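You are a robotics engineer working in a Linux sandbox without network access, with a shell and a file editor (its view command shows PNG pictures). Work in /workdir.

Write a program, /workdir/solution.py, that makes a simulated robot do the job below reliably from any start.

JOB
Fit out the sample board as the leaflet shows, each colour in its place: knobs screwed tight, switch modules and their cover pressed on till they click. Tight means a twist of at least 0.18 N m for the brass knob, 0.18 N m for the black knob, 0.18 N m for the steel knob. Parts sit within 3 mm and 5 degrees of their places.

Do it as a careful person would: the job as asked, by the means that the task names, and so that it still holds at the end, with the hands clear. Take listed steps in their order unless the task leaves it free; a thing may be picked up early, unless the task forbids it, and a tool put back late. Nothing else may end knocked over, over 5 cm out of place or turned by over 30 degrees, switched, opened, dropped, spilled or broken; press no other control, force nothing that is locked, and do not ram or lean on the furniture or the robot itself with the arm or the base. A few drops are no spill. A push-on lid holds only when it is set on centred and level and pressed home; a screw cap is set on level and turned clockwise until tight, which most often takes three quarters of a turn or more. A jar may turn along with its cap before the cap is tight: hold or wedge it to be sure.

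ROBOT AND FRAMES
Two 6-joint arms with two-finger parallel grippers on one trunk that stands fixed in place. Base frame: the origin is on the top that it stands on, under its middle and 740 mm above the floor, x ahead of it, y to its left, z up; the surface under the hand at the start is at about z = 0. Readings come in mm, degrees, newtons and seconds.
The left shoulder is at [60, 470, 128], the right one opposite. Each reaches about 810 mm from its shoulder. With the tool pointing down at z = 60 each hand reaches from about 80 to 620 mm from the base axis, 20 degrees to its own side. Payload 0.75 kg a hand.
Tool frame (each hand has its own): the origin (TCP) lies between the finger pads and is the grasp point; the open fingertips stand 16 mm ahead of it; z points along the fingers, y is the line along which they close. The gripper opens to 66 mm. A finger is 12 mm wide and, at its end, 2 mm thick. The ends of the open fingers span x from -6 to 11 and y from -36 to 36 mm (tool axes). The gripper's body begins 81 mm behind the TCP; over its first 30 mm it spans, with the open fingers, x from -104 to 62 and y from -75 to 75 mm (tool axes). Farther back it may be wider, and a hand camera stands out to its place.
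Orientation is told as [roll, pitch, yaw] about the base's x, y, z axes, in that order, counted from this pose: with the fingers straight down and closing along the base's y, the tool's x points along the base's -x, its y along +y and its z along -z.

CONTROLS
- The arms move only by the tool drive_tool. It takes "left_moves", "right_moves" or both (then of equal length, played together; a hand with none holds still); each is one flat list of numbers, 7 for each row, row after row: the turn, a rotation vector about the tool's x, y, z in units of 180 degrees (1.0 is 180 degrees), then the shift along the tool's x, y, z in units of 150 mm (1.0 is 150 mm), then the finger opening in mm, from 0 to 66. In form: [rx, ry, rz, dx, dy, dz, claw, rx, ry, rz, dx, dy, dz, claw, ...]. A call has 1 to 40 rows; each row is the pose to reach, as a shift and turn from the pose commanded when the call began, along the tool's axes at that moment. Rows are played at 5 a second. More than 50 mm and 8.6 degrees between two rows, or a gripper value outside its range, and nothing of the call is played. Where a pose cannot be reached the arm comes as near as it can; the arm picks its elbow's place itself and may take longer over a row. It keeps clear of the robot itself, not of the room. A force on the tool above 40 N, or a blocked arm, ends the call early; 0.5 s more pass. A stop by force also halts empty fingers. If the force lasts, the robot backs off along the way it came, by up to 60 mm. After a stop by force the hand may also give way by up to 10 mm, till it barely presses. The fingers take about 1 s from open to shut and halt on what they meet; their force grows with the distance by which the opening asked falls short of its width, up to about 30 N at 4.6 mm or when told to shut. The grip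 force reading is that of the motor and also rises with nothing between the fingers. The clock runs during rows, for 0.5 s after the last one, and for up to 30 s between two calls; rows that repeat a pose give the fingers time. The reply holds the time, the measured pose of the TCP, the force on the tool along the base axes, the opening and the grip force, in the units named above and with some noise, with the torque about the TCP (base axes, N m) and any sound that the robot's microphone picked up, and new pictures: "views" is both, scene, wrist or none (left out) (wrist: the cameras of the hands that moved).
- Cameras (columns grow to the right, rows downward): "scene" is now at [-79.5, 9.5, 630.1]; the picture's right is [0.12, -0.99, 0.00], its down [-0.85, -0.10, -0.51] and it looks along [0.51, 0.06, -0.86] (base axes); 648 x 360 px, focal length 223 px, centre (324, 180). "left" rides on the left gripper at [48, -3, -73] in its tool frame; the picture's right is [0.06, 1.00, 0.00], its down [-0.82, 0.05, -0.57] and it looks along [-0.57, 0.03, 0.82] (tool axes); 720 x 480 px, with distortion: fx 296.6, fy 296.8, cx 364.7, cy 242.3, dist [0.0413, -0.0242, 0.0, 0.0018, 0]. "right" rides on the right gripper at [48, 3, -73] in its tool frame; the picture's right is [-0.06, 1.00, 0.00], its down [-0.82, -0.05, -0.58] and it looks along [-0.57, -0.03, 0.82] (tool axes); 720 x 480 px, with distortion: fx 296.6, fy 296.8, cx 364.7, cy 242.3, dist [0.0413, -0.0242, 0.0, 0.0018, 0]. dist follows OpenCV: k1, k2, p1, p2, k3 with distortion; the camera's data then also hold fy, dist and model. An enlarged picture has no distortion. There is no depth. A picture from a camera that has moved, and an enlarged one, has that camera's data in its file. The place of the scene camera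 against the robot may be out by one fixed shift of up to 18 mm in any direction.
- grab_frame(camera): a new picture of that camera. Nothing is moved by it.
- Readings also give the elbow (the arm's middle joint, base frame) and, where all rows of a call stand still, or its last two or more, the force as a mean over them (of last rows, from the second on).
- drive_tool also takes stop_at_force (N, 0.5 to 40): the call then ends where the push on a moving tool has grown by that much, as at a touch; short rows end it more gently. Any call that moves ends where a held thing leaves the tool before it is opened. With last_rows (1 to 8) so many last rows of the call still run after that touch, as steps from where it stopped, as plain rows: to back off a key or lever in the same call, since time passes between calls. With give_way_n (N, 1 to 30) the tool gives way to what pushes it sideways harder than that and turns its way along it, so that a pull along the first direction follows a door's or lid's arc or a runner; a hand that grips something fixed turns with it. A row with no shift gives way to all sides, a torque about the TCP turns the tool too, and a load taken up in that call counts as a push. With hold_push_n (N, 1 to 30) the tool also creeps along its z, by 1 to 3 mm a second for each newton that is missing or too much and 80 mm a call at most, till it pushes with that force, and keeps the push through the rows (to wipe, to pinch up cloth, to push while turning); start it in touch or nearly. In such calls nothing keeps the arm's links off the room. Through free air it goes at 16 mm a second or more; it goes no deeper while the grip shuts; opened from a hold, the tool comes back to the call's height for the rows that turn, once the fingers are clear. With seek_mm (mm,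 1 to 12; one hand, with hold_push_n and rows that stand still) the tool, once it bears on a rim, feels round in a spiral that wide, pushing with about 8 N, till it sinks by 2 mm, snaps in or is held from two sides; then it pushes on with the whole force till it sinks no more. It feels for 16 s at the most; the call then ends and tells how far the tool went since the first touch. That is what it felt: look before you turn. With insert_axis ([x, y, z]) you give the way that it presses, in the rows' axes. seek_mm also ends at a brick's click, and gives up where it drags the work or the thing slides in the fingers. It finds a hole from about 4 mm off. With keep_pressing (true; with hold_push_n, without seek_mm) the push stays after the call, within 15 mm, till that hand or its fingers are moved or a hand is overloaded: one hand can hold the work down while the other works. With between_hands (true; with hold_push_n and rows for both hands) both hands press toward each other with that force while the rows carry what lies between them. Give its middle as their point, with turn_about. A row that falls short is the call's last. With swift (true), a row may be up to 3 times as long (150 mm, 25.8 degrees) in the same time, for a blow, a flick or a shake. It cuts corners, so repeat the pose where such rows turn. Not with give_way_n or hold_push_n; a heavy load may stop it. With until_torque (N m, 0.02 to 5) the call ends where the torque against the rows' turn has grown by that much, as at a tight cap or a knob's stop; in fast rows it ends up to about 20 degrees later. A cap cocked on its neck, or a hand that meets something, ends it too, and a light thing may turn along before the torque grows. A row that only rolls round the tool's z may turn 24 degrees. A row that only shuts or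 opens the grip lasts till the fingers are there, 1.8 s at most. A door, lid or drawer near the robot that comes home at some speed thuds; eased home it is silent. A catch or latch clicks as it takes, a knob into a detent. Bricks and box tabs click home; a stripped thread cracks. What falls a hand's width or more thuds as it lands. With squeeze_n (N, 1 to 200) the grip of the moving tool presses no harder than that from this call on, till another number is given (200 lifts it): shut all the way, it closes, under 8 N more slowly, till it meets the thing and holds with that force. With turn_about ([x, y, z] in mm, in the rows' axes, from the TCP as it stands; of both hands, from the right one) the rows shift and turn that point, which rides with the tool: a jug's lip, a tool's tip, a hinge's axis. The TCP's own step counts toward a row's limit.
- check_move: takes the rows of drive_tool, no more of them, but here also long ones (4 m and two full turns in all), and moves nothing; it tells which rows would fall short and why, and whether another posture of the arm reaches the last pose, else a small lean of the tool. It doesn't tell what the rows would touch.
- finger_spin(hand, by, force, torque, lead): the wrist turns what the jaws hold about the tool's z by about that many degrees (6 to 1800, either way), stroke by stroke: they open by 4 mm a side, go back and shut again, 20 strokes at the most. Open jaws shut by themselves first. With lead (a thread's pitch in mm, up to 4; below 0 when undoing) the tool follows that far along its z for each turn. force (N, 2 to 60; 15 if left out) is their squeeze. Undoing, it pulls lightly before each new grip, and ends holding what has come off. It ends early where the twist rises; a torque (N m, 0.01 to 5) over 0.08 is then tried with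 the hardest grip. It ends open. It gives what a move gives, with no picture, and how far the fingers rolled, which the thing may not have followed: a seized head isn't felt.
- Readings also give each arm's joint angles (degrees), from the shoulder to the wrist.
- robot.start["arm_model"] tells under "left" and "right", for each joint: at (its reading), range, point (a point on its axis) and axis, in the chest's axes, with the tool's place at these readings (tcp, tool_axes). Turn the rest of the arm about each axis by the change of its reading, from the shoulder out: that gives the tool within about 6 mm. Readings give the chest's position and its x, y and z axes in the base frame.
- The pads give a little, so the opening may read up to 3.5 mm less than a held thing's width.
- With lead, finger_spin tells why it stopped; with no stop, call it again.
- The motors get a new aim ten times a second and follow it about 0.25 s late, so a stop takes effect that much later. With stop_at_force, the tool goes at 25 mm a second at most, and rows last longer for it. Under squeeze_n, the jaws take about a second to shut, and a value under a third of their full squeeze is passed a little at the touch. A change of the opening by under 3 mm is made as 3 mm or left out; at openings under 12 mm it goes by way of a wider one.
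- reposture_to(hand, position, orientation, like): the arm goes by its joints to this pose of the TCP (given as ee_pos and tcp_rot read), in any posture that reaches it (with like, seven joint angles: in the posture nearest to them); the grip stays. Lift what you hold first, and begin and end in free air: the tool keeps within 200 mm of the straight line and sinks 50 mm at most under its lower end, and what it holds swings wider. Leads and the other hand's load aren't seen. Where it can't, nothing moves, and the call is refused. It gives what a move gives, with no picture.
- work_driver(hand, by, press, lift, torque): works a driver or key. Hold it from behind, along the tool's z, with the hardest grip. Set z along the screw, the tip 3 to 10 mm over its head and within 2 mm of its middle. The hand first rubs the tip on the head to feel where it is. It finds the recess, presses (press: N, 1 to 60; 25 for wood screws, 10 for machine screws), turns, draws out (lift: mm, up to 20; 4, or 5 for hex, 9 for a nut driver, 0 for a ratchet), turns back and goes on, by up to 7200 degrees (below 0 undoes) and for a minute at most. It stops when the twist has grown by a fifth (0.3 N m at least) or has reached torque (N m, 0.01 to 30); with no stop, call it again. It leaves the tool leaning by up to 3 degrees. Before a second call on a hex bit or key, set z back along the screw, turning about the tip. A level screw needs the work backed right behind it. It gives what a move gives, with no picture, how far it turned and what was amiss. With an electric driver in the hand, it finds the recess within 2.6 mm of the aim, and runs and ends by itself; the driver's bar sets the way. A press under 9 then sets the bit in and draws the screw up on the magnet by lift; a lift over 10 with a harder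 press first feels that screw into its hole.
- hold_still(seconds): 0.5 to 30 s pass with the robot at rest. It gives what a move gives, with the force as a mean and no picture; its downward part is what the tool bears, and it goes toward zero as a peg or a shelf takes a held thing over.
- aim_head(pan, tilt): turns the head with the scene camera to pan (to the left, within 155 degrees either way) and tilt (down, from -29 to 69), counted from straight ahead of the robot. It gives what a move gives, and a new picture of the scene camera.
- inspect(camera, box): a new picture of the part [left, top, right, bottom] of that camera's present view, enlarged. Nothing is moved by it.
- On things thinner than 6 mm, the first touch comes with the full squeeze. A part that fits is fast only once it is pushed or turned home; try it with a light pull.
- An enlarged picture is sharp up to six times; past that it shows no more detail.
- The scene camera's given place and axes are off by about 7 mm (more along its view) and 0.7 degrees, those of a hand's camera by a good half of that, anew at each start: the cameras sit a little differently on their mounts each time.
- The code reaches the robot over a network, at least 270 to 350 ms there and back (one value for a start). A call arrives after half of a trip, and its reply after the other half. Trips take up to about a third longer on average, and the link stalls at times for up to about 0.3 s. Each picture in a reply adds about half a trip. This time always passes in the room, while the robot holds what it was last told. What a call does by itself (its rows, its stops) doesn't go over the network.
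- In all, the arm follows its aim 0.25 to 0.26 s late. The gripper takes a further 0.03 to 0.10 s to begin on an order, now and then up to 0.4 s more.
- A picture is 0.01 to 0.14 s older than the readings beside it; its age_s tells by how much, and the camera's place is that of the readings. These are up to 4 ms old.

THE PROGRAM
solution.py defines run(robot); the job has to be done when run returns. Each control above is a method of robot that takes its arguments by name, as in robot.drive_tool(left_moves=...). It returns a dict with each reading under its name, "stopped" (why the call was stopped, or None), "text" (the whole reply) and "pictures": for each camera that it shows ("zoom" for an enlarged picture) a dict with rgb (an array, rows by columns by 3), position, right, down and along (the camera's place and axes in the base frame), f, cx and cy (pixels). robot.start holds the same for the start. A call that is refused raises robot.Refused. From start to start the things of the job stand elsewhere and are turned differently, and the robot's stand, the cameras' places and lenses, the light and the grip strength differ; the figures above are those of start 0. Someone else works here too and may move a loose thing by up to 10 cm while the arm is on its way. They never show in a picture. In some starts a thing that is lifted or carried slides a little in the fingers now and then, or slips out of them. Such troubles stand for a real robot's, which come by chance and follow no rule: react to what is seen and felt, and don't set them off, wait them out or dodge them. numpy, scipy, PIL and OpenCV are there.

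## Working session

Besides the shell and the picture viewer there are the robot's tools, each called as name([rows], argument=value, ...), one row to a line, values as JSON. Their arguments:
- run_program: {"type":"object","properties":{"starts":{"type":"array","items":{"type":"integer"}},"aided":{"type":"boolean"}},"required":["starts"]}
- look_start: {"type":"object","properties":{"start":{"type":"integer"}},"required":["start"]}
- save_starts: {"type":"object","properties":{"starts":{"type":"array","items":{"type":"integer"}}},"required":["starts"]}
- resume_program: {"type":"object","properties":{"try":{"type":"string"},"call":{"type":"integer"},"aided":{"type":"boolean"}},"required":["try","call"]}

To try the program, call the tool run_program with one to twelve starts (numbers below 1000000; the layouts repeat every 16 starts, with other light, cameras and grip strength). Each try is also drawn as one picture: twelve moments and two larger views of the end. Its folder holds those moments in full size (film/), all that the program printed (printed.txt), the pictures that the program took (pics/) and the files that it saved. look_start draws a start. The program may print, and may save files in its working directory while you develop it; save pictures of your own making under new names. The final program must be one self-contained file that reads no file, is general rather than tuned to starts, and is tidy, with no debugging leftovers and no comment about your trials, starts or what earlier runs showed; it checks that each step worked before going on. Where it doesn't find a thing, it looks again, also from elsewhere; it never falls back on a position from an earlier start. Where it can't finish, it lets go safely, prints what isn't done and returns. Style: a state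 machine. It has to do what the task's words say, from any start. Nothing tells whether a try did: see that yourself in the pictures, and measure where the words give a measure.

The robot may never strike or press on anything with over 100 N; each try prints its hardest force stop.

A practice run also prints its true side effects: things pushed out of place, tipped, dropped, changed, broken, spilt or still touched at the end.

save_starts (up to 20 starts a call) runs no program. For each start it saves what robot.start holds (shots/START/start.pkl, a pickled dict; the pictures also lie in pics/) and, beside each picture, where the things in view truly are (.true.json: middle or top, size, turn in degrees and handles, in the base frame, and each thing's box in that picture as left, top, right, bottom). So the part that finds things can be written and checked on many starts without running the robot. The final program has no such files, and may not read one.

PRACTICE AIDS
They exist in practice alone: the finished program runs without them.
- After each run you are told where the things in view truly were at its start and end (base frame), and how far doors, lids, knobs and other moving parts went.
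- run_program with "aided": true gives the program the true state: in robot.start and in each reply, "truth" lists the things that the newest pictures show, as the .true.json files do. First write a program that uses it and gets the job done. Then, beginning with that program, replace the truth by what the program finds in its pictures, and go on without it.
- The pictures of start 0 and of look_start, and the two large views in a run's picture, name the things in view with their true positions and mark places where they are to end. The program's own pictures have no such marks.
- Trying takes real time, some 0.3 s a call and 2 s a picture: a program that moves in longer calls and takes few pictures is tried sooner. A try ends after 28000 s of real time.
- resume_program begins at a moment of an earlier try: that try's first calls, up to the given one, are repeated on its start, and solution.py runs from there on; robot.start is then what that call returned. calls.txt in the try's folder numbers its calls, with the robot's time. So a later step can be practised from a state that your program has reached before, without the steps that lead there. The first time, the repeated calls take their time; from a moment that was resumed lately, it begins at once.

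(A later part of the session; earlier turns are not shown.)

```bash
cd /workdir; grep -v -e travel -e STATE -e settle runs/018_start1/trace.txt | cut -c1-190 | head -150
```

```text
 320   582 CHOOSE brass knob left 0.20 0 (0 0) 43.00 False
 323   588   see brass knob [0.10 -0.11 1.17 0.03 0.10 -0.04] 1.00 0.89 59
 326   591   see brass knob [-0.27 0.23 0.23 -0.00 0.02 -0.00] 0.98 0.81 59
 329   598   grip 25.50 28.00
 332   601   held [1.61 0.02 3.23 -0.01 -0.36 0.00] change [-0.15 0.02 -0.44 -0.01 0.13 0.00] 0.93 0.75 56
 335   609   held [1.69 0.04 3.07 -0.03 -0.38 -0.00] change [0.07 0.02 -0.16 -0.02 -0.02 0.00] 0.93 0.71 56
 335   609   board [0.48 0.34 0.38 -0.19 -0.21 -0.14] 0.94 275 [0.07 0.10 0.15 0.11 0.12 0.05]
 338   613   held [1.79 0.03 3.01 -0.05 -0.49 -0.00] change [0.11 -0.01 -0.06 -0.02 -0.12 0.00] 0.93 0.70 56
 338   613   board [-0.06 0.03 -0.13 0.02 -0.11 0.04] 0.91 230 [0.06 0.10 0.13 0.10 0.11 0.06]
 341   619   lower 44.08 miss [0.03 -0.34 -0.00 0.15 -0.04 0.04] [-1.7, 0.5, 5.0]
 342   621   circle 0.00 height 43.99 miss [0.03 -0.23 -0.00 0.06 -0.04 0.05] [3.6, -4.6, 1.0]
 344   628   pull 43.72 0.20 0.09 [-0.7, -0.3, -13.6]
 350   636   board [-4.40 2.05 0.41 -0.01 0.34 0.92] 0.89 406 [0.20 0.10 0.20 0.08 0.10 0.07]
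 350   636   sits brass knob [0.07 -0.05 0.15 0.31 -0.22 -0.00] 0.87 0.66 52
 359   667   stroke 149.31 0.08 [-1.54 0.33 -1.19] [0.4, -1.9, -0.2]
 369   694   stroke 149.27 0.07 [-2.33 0.53 -3.24] [-2.5, 3.3, 3.7]
 375   713   stroke 149.12 0.07 [-0.55 -0.18 -1.52] [0.0, -1.1, 0.3]
 382   733   stroke 149.79 0.08 [-0.93 0.06 -0.71] [0.9, -2.7, 0.6]
 388   754   stroke 149.05 0.04 [-1.13 -0.15 -0.26] [-4.8, 2.3, -1.3]
 394   774   stroke 149.12 0.03 [-0.64 0.03 -0.44] [2.4, -3.8, 0.0]
 401   793    >> drive_tool stopped in row 22 (left hand): the torque grew by the amount asked; the commanded pose is now the measured one stopped in row 22 (left hand): the torque grew by t
 401   793   stroke 15.18 -0.16 [-1.87 0.47 0.25] [-0.5, 0.6, 0.0]
 409   805   board [-1.71 0.55 -0.10 -0.07 -0.19 0.33] 0.95 276 [0.10 0.10 0.17 0.11 0.12 0.06]
 424   829   twists [0.16 0.16 0.14 0.16 0.16 0.19 0.23 0.27 0.24] 0.04 [-0.01 -0.35 -1.88]
 430   837   board [-0.15 -0.19 -0.42 0.02 0.06 -0.04] 0.88 341 [0.09 0.10 0.19 0.10 0.10 0.04]
 430   837   sits brass knob [0.05 -0.31 0.09 0.14 0.18 0.00] 0.87 0.59 52
 431   837 CHOOSE black knob left 0.16 0 (0 0) 43.00 False
 434   842   see black knob [0.47 -0.39 0.69 -0.07 -0.09 -0.04] 0.82 0.72 49
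 437   846   see black knob [0.02 0.16 -0.33 -0.03 -0.04 0.00] 0.80 0.69 48
 441   854   grip 25.50 28.10
 444   857   held [0.35 0.03 1.10 -0.04 0.14 0.00] change [-0.24 0.03 -0.26 -0.04 0.22 0.00] 0.93 0.75 56
 447   863   held [0.24 0.01 1.13 -0.09 0.15 0.00] change [-0.10 -0.02 0.03 -0.05 0.01 -0.00] 0.97 0.82 58
 447   863   board [-4.37 2.77 0.21 0.01 -0.08 1.27] 0.91 350 [0.06 0.11 0.07 0.05 0.10 0.03]
 450   867   held [0.30 -0.01 1.04 -0.14 0.29 0.00] change [0.05 -0.02 -0.09 -0.05 0.13 0.00] 0.95 0.78 57
 450   867   board [0.02 0.21 -0.37 -0.00 0.07 -0.11] 0.90 309 [0.05 0.10 0.07 0.04 0.09 0.03]
 452   872   lower 43.82 miss [-0.14 -0.11 -0.00 0.04 -0.10 0.21] [-4.0, 4.0, 5.4]
 453   873   circle 0.00 height 43.92 miss [-0.13 -0.09 -0.00 -0.05 -0.01 0.11] [-3.1, 3.6, 9.0]
 455   881   pull 43.30 0.15 0.09 [-1.7, 1.8, -14.7]
 461   889   board [-1.89 1.80 0.31 0.14 0.29 0.58] 0.90 527 [0.11 0.10 0.09 0.06 0.07 0.04]
 461   889   sits black knob [-0.63 -0.04 -0.33 -0.05 -0.51 0.00] 0.62 0.53 37
 474   925   stroke 149.07 0.08 [1.71 -0.64 0.15] [-1.9, 0.7, 0.0]
 482   949   stroke 149.09 0.10 [-0.01 -0.17 -1.17] [-1.4, 1.9, 0.7]
 492   974   stroke 149.42 0.06 [-0.09 -0.23 -0.52] [-3.8, 2.3, 0.6]
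 500   995   stroke 149.00 0.05 [-0.90 0.34 -4.10] [2.5, -1.9, 5.3]
 510  1020   stroke 149.56 0.05 [-0.38 -0.02 -0.71] [-2.4, 1.9, -0.1]
 518  1041   stroke 149.22 0.08 [-0.10 -0.24 -0.47] [-2.1, 0.4, -1.4]
 526  1061    >> drive_tool stopped in row 21 (left hand): the torque grew by the amount asked; the commanded pose is now the measured one stopped in row 21 (left hand): the torque grew by t
 526  1061   stroke 10.91 -0.11 [-0.40 -0.45 0.09] [-0.9, 1.4, 0.4]
 534  1073   board [-0.55 0.27 0.02 -0.16 -0.26 0.23] 0.92 402 [0.05 0.10 0.07 0.04 0.09 0.03]
 551  1101   twists [0.11 0.10 0.17 0.17 0.17 0.21 0.22 0.26 0.20 0.29] 0.07 [-0.15 -0.23 -0.42]
 557  1109   board [-0.31 -0.55 -0.17 0.14 -0.07 0.05] 0.92 501 [0.05 0.09 0.09 0.04 0.09 0.02]
 557  1109   sits black knob [0.12 -0.08 -0.33 -0.02 0.28 0.00] 0.71 0.60 42
 558  1109 CHOOSE steel knob left 27.51 0 (0 0) 43.00 [297.50 -13.41 41.00 0.00 0.00 -0.87]
 561  1115   see steel knob [0.13 -0.20 1.95 0.07 0.04 -0.07] 1.00 0.84 60
 564  1118   see steel knob [0.12 0.24 0.14 0.08 0.10 0.00] 0.98 0.81 59
 568  1127   grip 25.50 28.30
 571  1130   held [0.60 0.03 -0.23 -0.05 -0.29 -0.00] change [-0.26 0.03 -0.19 -0.05 -0.03 -0.00] 0.97 0.74 58
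 574  1137   held [0.41 0.02 0.13 -0.06 -0.30 -0.00] change [-0.20 -0.01 0.36 -0.01 -0.01 -0.00] 0.98 0.84 59
 574  1137   board [-4.18 2.18 -0.52 0.05 0.68 1.82] 0.73 243 [0.06 0.14 0.10 0.08 0.09 0.04]
 576  1142   set down [-1.61 0.52 0.46 0.57 0.58 -0.03]
 582  1155 CHOOSE steel knob right 5.30 0 (0 0) 43.00 False
 585  1163   see steel knob [0.51 -0.64 0.10 0.02 -0.00 0.00] 0.95 0.80 56
 588  1166   see steel knob [-0.14 0.03 0.03 0.02 -0.06 0.00] 0.95 0.83 57
 594  1178   grip 25.50 28.40
 597  1181   held [0.15 0.03 -0.10 0.01 0.10 -0.00] change [0.02 0.03 0.36 0.01 0.13 -0.00] 0.98 0.91 59
 600  1188   held [0.12 -0.02 -0.21 -0.02 0.41 0.00] change [-0.04 -0.05 -0.10 -0.03 0.31 0.00] 0.97 0.86 58
 600  1188   board [-3.97 4.87 0.30 0.18 0.02 2.02] 0.88 404 [0.09 0.07 0.10 0.05 0.07 0.04]
 603  1192   held [0.04 -0.08 -0.14 -0.10 0.52 0.00] change [-0.08 -0.05 0.07 -0.07 0.11 0.00] 0.95 0.84 57
 603  1192   board [0.22 -0.05 -0.14 0.05 0.03 0.02] 0.95 450 [0.08 0.05 0.07 0.05 0.06 0.03]
 608  1201   lower 45.49 miss [-0.54 -0.77 -0.00 0.01 0.02 0.12] [-0.1, 1.2, 8.9]
 609  1203   circle 0.00 height 45.49 miss [-0.54 -0.77 -0.00 0.01 0.02 0.12] [-1.7, -0.7, 6.4]
 611  1211   pull 44.72 0.35 0.08 [-1.6, -0.8, -15.6]
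 617  1219   board [-1.20 -1.23 0.08 -0.11 0.10 -0.46] 0.96 441 [0.09 0.08 0.11 0.08 0.08 0.05]
 617  1219   sits steel knob [0.51 0.41 1.46 0.05 0.09 -0.00] 0.69 0.46 41
 627  1250   stroke 149.15 0.09 [-0.26 -0.89 -1.08] [-2.2, -3.4, 2.3]
 635  1272   stroke 149.37 0.08 [-0.33 -0.46 0.17] [3.8, 4.6, -0.3]
 641  1291   stroke 149.30 0.03 [-0.23 1.21 -0.12] [-2.1, -2.0, -0.4]
 649  1312   stroke 149.95 0.03 [-0.24 -0.59 -1.68] [-0.4, -2.6, -0.1]
 659  1338   stroke 149.16 0.06 [-1.37 -2.34 -1.89] [-0.2, 1.5, -0.1]
 666  1359   stroke 149.17 0.03 [-0.83 1.22 -1.32] [-0.3, 0.0, 4.8]
 675  1378    >> drive_tool stopped in row 21 (right hand): the torque grew by the amount asked; the commanded pose is now the measured one stopped in row 21 (right hand): the torque grew by
 675  1378   stroke 1.55 -0.23 [-2.62 -2.73 -1.15] [0.4, 1.1, 0.9]
 683  1391   board [-1.15 -0.83 -0.21 0.06 -0.09 -0.20] 0.94 478 [0.09 0.05 0.10 0.06 0.07 0.04]
 695  1410   twists [0.19 0.21 0.23 0.26 0.21] 0.04 [-0.59 0.45 -0.51]
 701  1418   board [-0.18 -0.08 0.11 0.01 0.10 -0.04] 0.94 558 [0.08 0.06 0.10 0.06 0.07 0.04]
 701  1418   sits steel knob [0.26 -0.06 0.56 -0.25 -0.40 -0.00] 0.90 0.60 53
 702  1418 CHOOSE far switch module right 0.93 180 (0 0) 44.00 False
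 705  1426   see far switch module [0.00 -0.26 1.54 0.07 0.16 -0.06] 1.00 0.82 118
 708  1430   see far switch module [-0.52 0.11 -0.70 -0.01 0.08 -0.07] 1.00 0.87 118
 711  1437   grip 26.90 28.30
 714  1440   held [-1.08 0.13 -0.85 0.00 -0.50 -0.00] change [0.44 0.13 -0.56 0.00 -0.60 -0.00] 1.00 0.89 128
 717  1446   held [-1.38 0.02 -0.79 0.01 0.13 -0.04] change [-0.30 -0.11 0.06 0.01 0.63 -0.04] 0.88 0.79 104
 717  1446   board [-3.98 3.58 0.21 0.23 0.08 1.42] 1.00 148 [0.11 0.07 0.18 0.12 0.25 0.10]
 720  1450   held [-1.44 0.04 -0.77 0.02 0.24 -0.14] change [-0.06 0.02 0.01 0.01 0.11 -0.10] 0.85 0.74 109
 720  1450   board [-0.22 -0.10 -0.04 -0.03 0.11 -0.12] 0.96 136 [0.10 0.05 0.13 0.08 0.17 0.08]
 727  1463   lower 30.28 miss [-0.19 -0.04 0.00 -0.03 -0.17 -0.17] [0.5, -1.4, 0.3]
 728  1465   lower 22.30 miss [-0.17 0.04 -0.00 -0.23 0.14 -0.16] [-1.3, -0.4, -0.5]
 729  1467   lower 19.26 miss [0.14 0.04 0.00 -0.02 -0.06 -0.15] [-1.5, -0.6, 7.9]
 730  1469   circle 0 height 19.16 miss [0.22 0.05 -0.00 0.18 0.15 0.05] [-2.5, -0.7, 10.7]
 736  1477   board [-0.01 0.01 -0.06 -0.16 -0.02 0.03] 0.87 280 [0.06 0.05 0.14 0.07 0.13 0.06]
 736  1477   sits far switch module [-0.04 0.18 1.67 -0.20 -0.36 -0.01] 1.00 0.85 118
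 742  1488   press 6 [-0.58 -0.37 1.25 0.02 0.22 0.04] [3.3, 2.8, 3.9]
 743  1490   press 10 [-0.47 -0.17 0.95 0.02 0.22 0.04] [-3.6, -4.0, 11.9]
 744  1491    >> drive_tool None heard: snap
 744  1491   press 14 [-1.16 -0.09 -0.19 -0.59 0.51 0.13] [-6.1, -5.5, 16.7]
 750  1499   board [-0.01 0.00 -0.11 0.02 -0.04 0.03] 0.87 292 [0.07 0.05 0.15 0.08 0.13 0.06]
 750  1499   sits far switch module [-0.25 -0.02 1.48 -0.13 -0.47 -0.01] 1.00 0.84 118
 751  1499 CHOOSE near switch module right 5.84 180 (0 0) 44.00 False
 754  1507   see near switch module [0.66 -0.87 1.18 0.04 0.00 0.34] 0.86 0.72 102
 757  1511   see near switch module [-0.13 -0.03 -0.23 0.06 -0.04 0.08] 0.88 0.80 104
 763  1522   grip 26.90 27.60
 766  1525   held [1.95 0.07 -1.92 -0.01 -0.69 -0.10] change [0.78 0.07 -0.94 -0.01 -0.31 -0.10] 0.84 0.78 107
 769  1534   held [2.00 -0.12 -2.00 0.05 -0.73 -0.29] change [0.04 -0.19 -0.08 0.06 -0.04 -0.19] 0.73 0.60 94
 769  1534   board [-3.89 2.61 0.23 0.08 -0.11 1.43] 0.97 154 [0.07 0.05 0.15 0.10 0.11 0.06]
 772  1538   held [1.85 -0.06 -1.73 0.04 -0.73 -0.30] change [-0.14 0.06 0.27 -0.01 0.00 -0.01] 0.74 0.62 95
 772  1538   board [-0.13 -0.15 0.19 0.14 0.11 -0.02] 0.96 130 [0.08 0.06 0.12 0.11 0.09 0.06]
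 775  1544   lower 32.96 miss [1.66 0.20 -0.01 0.16 -0.29 -0.03] [-0.2, -0.6, 5.6]
 776  1546   lower 32.86 miss [1.57 0.40 -0.01 0.16 -0.39 0.07] [-0.8, -0.7, 11.4]
 777  1548   circle 0.00 height 32.88 miss [1.37 0.29 -0.01 -0.04 -0.29 0.27] [0.0, -1.3, 6.5]
 778  1553   circle 1.20 height 27.31 miss [-0.14 0.19 0.01 -0.45 0.41 0.27] [5.0, 4.8, -2.2]
 779  1556   lower 24.97 miss [0.07 0.10 0.00 -0.14 0.11 0.28] [1.4, 0.4, -0.1]
 780  1558   lower 19.97 miss [-0.43 -0.20 0.00 -0.14 0.11 0.09] [1.0, -0.4, 0.8]
 781  1560   circle 0 height 19.14 miss [-0.54 -0.08 0.00 0.16 0.11 -0.11] [3.2, 4.4, 1.1]
 787  1567   board [-0.32 0.01 -0.46 -0.18 -0.05 -0.09] 0.85 248 [0.09 0.06 0.17 0.09 0.11 0.05]
 787  1567   sits near switch module [-0.45 -0.28 1.71 -0.01 -0.19 -0.01] 1.00 0.84 118
 792  1577   press 6 [0.15 0.12 1.25 0.09 -0.04 -0.12] [-2.1, -3.1, 8.0]
 793  1579   press 10 [0.15 0.21 1.16 -0.01 0.06 -0.13] [-1.4, -2.7, 12.4]
 794  1581   press 14 [-0.26 -0.27 1.25 0.19 -0.03 -0.02] [3.6, 3.1, 11.8]
 795  1582    >> drive_tool None heard: snap
 795  1582   press 18 [-0.05 -0.09 0.08 -0.21 0.16 -0.03] [-1.8, -3.6, 20.1]
 801  1590   board [0.03 0.03 0.08 -0.05 0.01 0.01] 0.86 297 [0.09 0.06 0.17 0.09 0.11 0.05]
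 801  1590   sits near switch module [-0.13 -0.04 1.12 -0.06 -0.17 -0.11] 1.00 0.87 118
 802  1590 CHOOSE switch cover right 1.31 0 (0 0) 66.00 False
 805  1598   see switch cover [-0.20 -0.17 -0.23 -0.04 0.25 -0.12] 0.99 0.97 153
 808  1602   see switch cover [0.04 0.36 0.24 0.06 -0.10 -0.00] 0.98 0.94 151
 811  1608   grip 53.20 27.40
 814  1612   held [0.71 -0.12 -0.51 0.08 -0.46 -0.17] change [-0.16 -0.12 -0.27 0.08 -0.26 -0.17] 0.96 0.81 148
 817  1619   held [0.63 -0.00 -0.31 0.20 -0.37 -0.18] change [-0.08 0.11 0.21 0.12 0.10 -0.01] 0.90 0.81 138
 817  1619 SETBACK bring the board is not where it was
 822  1627   held [0.63 0.02 -0.37 0.24 -0.35 -0.13] change [0.00 0.02 -0.06 0.04 0.02 0.05] 0.93 0.82 143
 822  1627   board [-4.19 -0.11 0.48 0.33 0.16 1.55] 0.92 207 [0.13 0.17 0.41 0.12 0.15 0.08]
 824  1632   set down [0.26 -0.23 -0.44 -0.13 0.03 -0.03]
 829  1638 CHOOSE switch cover right 0.01 0 (0 0) 66.00 False
 832  1641   see switch cover [0.00 -1.16 -4.24 0.44 -0.26 0.02] 0.77 0.76 119
 835  1645   see switch cover [0.15 0.17 -0.22 0.55 -0.21 -0.04] 0.69 0.68 106
 840  1655   grip 53.50 26.80
 843  1658   held [-0.89 0.22 -0.53 0.37 -0.12 -0.20] change [2.05 0.22 1.19 0.37 -0.22 -0.20] 0.57 0.51 85
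 846  1663   held [-1.14 0.54 -1.25 0.58 -0.91 -0.19] change [-0.26 0.31 -0.72 0.21 -0.79 0.02] 0.56 0.52 81
 846  1663 SETBACK bring the board is not where it was
 851  1671   held [-1.17 0.51 -1.16 0.84 -0.88 -0.15] change [-0.03 -0.02 0.10 0.26 0.03 0.03] 0.54 0.49 78
```

```bash
cd /workdir; ls src dev; wc -l src/*; cat src/a_base.py src/b_shapes.py
```

```text
dev:
build.sh
e1.py
e2.py
e3.py
e4.py
e5.py
e6.py
h1.py
k1.py
kin0.py
load.py
m1.py
m10.py
m11.py
m2.py
m3.py
m4.py
m5.py
m6.py
m7.py
m8.py
m9.py
mont.py
plot.py
resume.sh
show.py
t1.py
t10.py
t2.py
t3.py
t4.py
t5.py
t6.py
t7.py
t8.py
t9.py
v1.py
v2.py
v3.py
vis0.py
vis1.py
x1.py
x2.py
x3.py
xlib.py
xlib2.py

src:
a_base.py
b_shapes.py
c_view.py
d_survey.py
e_parts.py
f_hand.py
g_arm.py
h_plan.py
i_shop.py
j_plan.py
k_job.py
z_debug.py
   87 src/a_base.py
  152 src/b_shapes.py
  199 src/c_view.py
  259 src/d_survey.py
   29 src/e_parts.py
   70 src/f_hand.py
  320 src/g_arm.py
   67 src/h_plan.py
  218 src/i_shop.py
   87 src/j_plan.py
  365 src/k_job.py
   75 src/z_debug.py
 1928 total
"""Fits out the sample board: stones, doors, knobs, switch modules and cover, in the leaflet's order.

Lengths are in mm and angles in degrees unless a name says otherwise. Poses are 4 x 4 matrices.
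A part's own frame has its origin in the middle of its underside and x along its long side.
"""
import math

import cv2
import numpy as np
from scipy.optimize import least_squares, linear_sum_assignment
from scipy.spatial.transform import Rotation

# ---------------------------------------------------------------------------------------------
# Poses
# ---------------------------------------------------------------------------------------------

UP = np.array([0.0, 0.0, 1.0])
FLIP = np.diag([-1.0, 1.0, -1.0, 1.0])


def frame(rotation, position):
    pose = np.eye(4)
    pose[:3, :3] = rotation
    pose[:3, 3] = position
    return pose


def shift(x=0.0, y=0.0, z=0.0):
    return frame(np.eye(3), (x, y, z))


def planar(x, y, z, yaw):
    c, s = math.cos(math.radians(yaw)), math.sin(math.radians(yaw))
    return frame([[c, -s, 0], [s, c, 0], [0, 0, 1]], (x, y, z))


def twist(vector):
    """The pose given by a shift and a rotation vector."""
    return frame(cv2.Rodrigues(np.radians(np.array(vector[3:6], float)))[0], vector[:3])


def untwist(pose):
    return np.r_[pose[:3, 3], np.degrees(Rotation.from_matrix(pose[:3, :3]).as_rotvec())]


def inverse(pose):
    return frame(pose[:3, :3].T, -pose[:3, :3].T @ pose[:3, 3])


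def carry(pose, points):
    return np.asarray(points, float) @ pose[:3, :3].T + pose[:3, 3]


def offset(pose, reference):
    """Shift and turn, along the base axes, that lead from reference to pose."""
    return untwist(frame(pose[:3, :3] @ reference[:3, :3].T, pose[:3, 3] - reference[:3, 3]))


def yaw_of(pose):
    return math.degrees(math.atan2(pose[1, 0], pose[0, 0]))


def tilt_of(pose):
    return math.degrees(math.acos(np.clip(pose[2, 2], -1, 1)))


def levelled(pose, z):
    return planar(pose[0, 3], pose[1, 3], z, yaw_of(pose))


def wrap(angle, period=360.0):
    return (angle + period / 2) % period - period / 2


def unit(vectors):
    return vectors / np.maximum(np.linalg.norm(vectors, axis=-1, keepdims=True), 1e-9)


def grid(*axes):
    return np.stack(np.meshgrid(*axes, indexing="ij"), -1).reshape(-1, len(axes))


def span(reach, step):
    count = int(math.ceil(reach / step))
    return np.arange(-count, count + 1) * float(step)


# ---------------------------------------------------------------------------------------------
# Shapes
# ---------------------------------------------------------------------------------------------

ANY, DARK_INSIDE, BRIGHT_INSIDE, WARM_INSIDE = range(4)


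class Edges:
    """Points along the edges of a shape, each with the two faces that meet there."""

    FIELDS = ("point", "along", "outward", "face_a", "face_b", "contrast", "slack", "group")

    def __init__(self, **fields):
        self.__dict__.update(fields)

    @staticmethod
    def run(points, along, outward, face_a, face_b, contrast=ANY, slack=0.0):
        """One edge. slack tells how far it may lie from its nominal place."""
        count = len(points)
        vectors = [unit(np.broadcast_to(np.array(v, float), (count, 3))) for v in (along, outward, face_a, face_b)]
        return Edges(**dict(zip(Edges.FIELDS, [np.array(points, float), *vectors, np.full(count, contrast),
                                               np.full(count, float(slack)), np.zeros(count, int)])))

    @staticmethod
    def join(parts):
        fields = {name: np.concatenate([getattr(part, name) for part in parts]) for name in Edges.FIELDS}
        starts = np.cumsum([0] + [part.group.max(initial=0) + 1 for part in parts])
        fields["group"] = np.concatenate([part.group + start for part, start in zip(parts, starts)])
        return Edges(**fields)

    def moved(self, pose, slack=0.0):
        turned = {name: getattr(self, name) @ pose[:3, :3].T for name in ("along", "outward", "face_a", "face_b")}
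        return Edges(point=carry(pose, self.point), contrast=self.contrast, slack=self.slack + slack,
                     group=self.group, **turned)

    def peeping(self, slope):
        """The same edges under an overhang: they show only to a look that is flatter than slope."""
        face = unit(self.outward - slope * UP)
        return Edges(**dict(self.__dict__, face_a=face, face_b=face))

    def only(self, chosen):
        return Edges(**{name: getattr(self, name)[chosen] for name in Edges.FIELDS})


def line(start, end, outward, face_a, face_b, step, contrast=ANY, margin=1.5):
    start, end = np.array(start, float), np.array(end, float)
    length = np.linalg.norm(end - start)
    steps = np.linspace(margin, length - margin, max(3, int(length / step) + 1)) / length
    return Edges.run(start + steps[:, None] * (end - start), end - start, outward, face_a, face_b, contrast)


def rectangle(x, y, z, length, width, step, face=UP, contrast=ANY, margin=1.5):
    """The four edges of a level face that looks up or down."""
    sides = []
    for out in np.array([[1.0, 0, 0], [-1, 0, 0], [0, 1, 0], [0, -1, 0]]):
        half = np.array([length / 2, width / 2, 0])
        middle, reach = np.array([x, y, z]) + out * half, out[[1, 0, 2]] * half
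        sides.append(line(middle - reach, middle + reach, out, face, out, step, contrast, margin))
    return Edges.join(sides)


def circle(x, z, radius, count, face_a, face_b, contrast=ANY):
    """A level circle in four arcs; the faces are given as (outward, upward)."""
    arcs = []
    for angle in np.split((np.arange(count) + 0.5) * 2 * np.pi / count + np.pi / 4, 4):
        out = np.stack([np.cos(angle), np.sin(angle), 0 * angle], 1)
        arcs.append(Edges.run(out * radius + [x, 0, z], np.cross(UP, out), out, out * face_a[0] + UP * face_a[1],
                              out * face_b[0] + UP * face_b[1], contrast))
    return Edges.join(arcs)


def cuboid(length, width, bottom, top, step, margin=1.5):
    parts = [rectangle(0, 0, top, length, width, step, margin=margin),
             rectangle(0, 0, bottom, length, width, step * 1.5, -UP, margin=margin)]
    return Edges.join(parts)


class Block:
    """An upright or tilted box that hides things and must not be touched."""

    def __init__(self, pose, size):
        self.half = np.array(size, float) / 2
        self.pose = pose @ shift(z=self.half[2])

    def distance(self, points):
        beyond = np.abs(carry(inverse(self.pose), points)) - self.half
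        return np.linalg.norm(np.maximum(beyond, 0), axis=-1) + np.minimum(beyond.max(-1), 0)

    def hides(self, eye, points, margin=1.0):
        local = inverse(self.pose)
        start = carry(local, eye)
        ray = carry(local, points) - start
        ray = np.where(np.abs(ray) < 1e-9, 1e-9, ray)
        a, b = (-self.half - margin - start) / ray, (self.half + margin - start) / ray
        near, far = np.minimum(a, b).max(1), np.maximum(a, b).min(1)
        return (near < far) & (near < 1) & (far > 0)


class Shape:
    """One kind of part: size, edges, symmetry, and how deep the fingertips reach down its sides."""

    def __init__(self, size, edges, period, grip_depth):
        self.size, self.edges, self.period, self.grip_depth = np.array(size, float), edges, period, grip_depth
        self.height = self.size[2]


HOLE_X = -20.0
STONE = Shape((50, 50, 20), cuboid(50, 50, 0, 20, 2.5), 90, 10.0)
DOOR = Shape((100, 56, 18), Edges.join([cuboid(100, 56, 0, 18, 3.0),
                                        circle(HOLE_X, 18, 3.3, 16, (0, 1), (0, 1), DARK_INSIDE)]), 360, 9.0)
KNOB = Shape((27, 27, 26), Edges.join([circle(0, 26, 12.55, 48, (0, 1), (1, 1)),
                                       circle(0, 14, 13.2, 32, (1, 0), (0, -1)).moved(shift(), 0.2)]), 0, 12.0)
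MODULE = Shape((36, 28, 27), Edges.join(
    [rectangle(0, 0, 26.7, 35.5, 27.5, 1.8, margin=2.0), rectangle(0, 0, 15.3, 35.7, 27.7, 1.8, -UP, BRIGHT_INSIDE, 2.0),
     rectangle(0, 0, 0, 30, 24, 2.5, -UP, DARK_INSIDE).peeping(0.24)]
    + [line((side * 0.55, -11, 27), (side * 0.55, 11, 27), (side, 0, 0), UP, UP, 1.5, DARK_INSIDE) for side in (-1, 1)]),
    180, 10.0)
COVER = Shape((102, 54, 10), Edges.join([cuboid(102, 54, 0, 10, 3.5), rectangle(0, 0, 10, 75, 29.6, 3.5)]), 180, 7.0)

BOARD_SIZE = (230.0, 350.0, 27.0)
BOARD_TOP = BOARD_SIZE[2]
POCKET_FLOOR = 21.0
FRAME_TOP = 33.0
STUD_TOP = 46.0
COLUMNS = (125.0, 40.0, -45.0, -130.0)
STONE_ROW, DOOR_ROW, MODULE_PITCH = -66.0, 40.0, 37.0
BOARD_EDGES = Edges.join(
    [rectangle(0, 0, BOARD_TOP, *BOARD_SIZE[:2], 5)]
    + [rectangle(STONE_ROW, y, BOARD_TOP, 51.6, 51.6, 4, contrast=WARM_INSIDE) for y in COLUMNS]
    + [rectangle(DOOR_ROW, y, BOARD_TOP, 101.6, 57.6, 4, contrast=WARM_INSIDE) for y in COLUMNS[:3]]
    + [rectangle(DOOR_ROW, COLUMNS[3], FRAME_TOP, 94, 46, 3, contrast=BRIGHT_INSIDE)]
    + [rectangle(DOOR_ROW + side * MODULE_PITCH / 2, COLUMNS[3], FRAME_TOP, 30.3, 24.4, 3, contrast=DARK_INSIDE)
       for side in (-1, 1)])

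LEAFLET_FACE = twist([0, 0, 1, 0, -60, 0])
LEAFLET_EDGES = rectangle(152, 0, 0, 304, 420, 8).moved(LEAFLET_FACE)
SHOULDERS = {"left": np.array([60.0, 470.0]), "right": np.array([60.0, -470.0])}
POLE = np.array([20.0, 0.0])


def board_block(board):
    return Block(board, BOARD_SIZE)


def leaflet_blocks(leaflet):
    """The leaning sheet and its stand; the leaflet's frame is in the middle of its front foot."""
    if leaflet is None:
        return []
    return [Block(leaflet @ LEAFLET_FACE @ shift(152, 0, -60), (306, 420, 60)),
            Block(leaflet @ shift(135), (120, 420, 130))]
```

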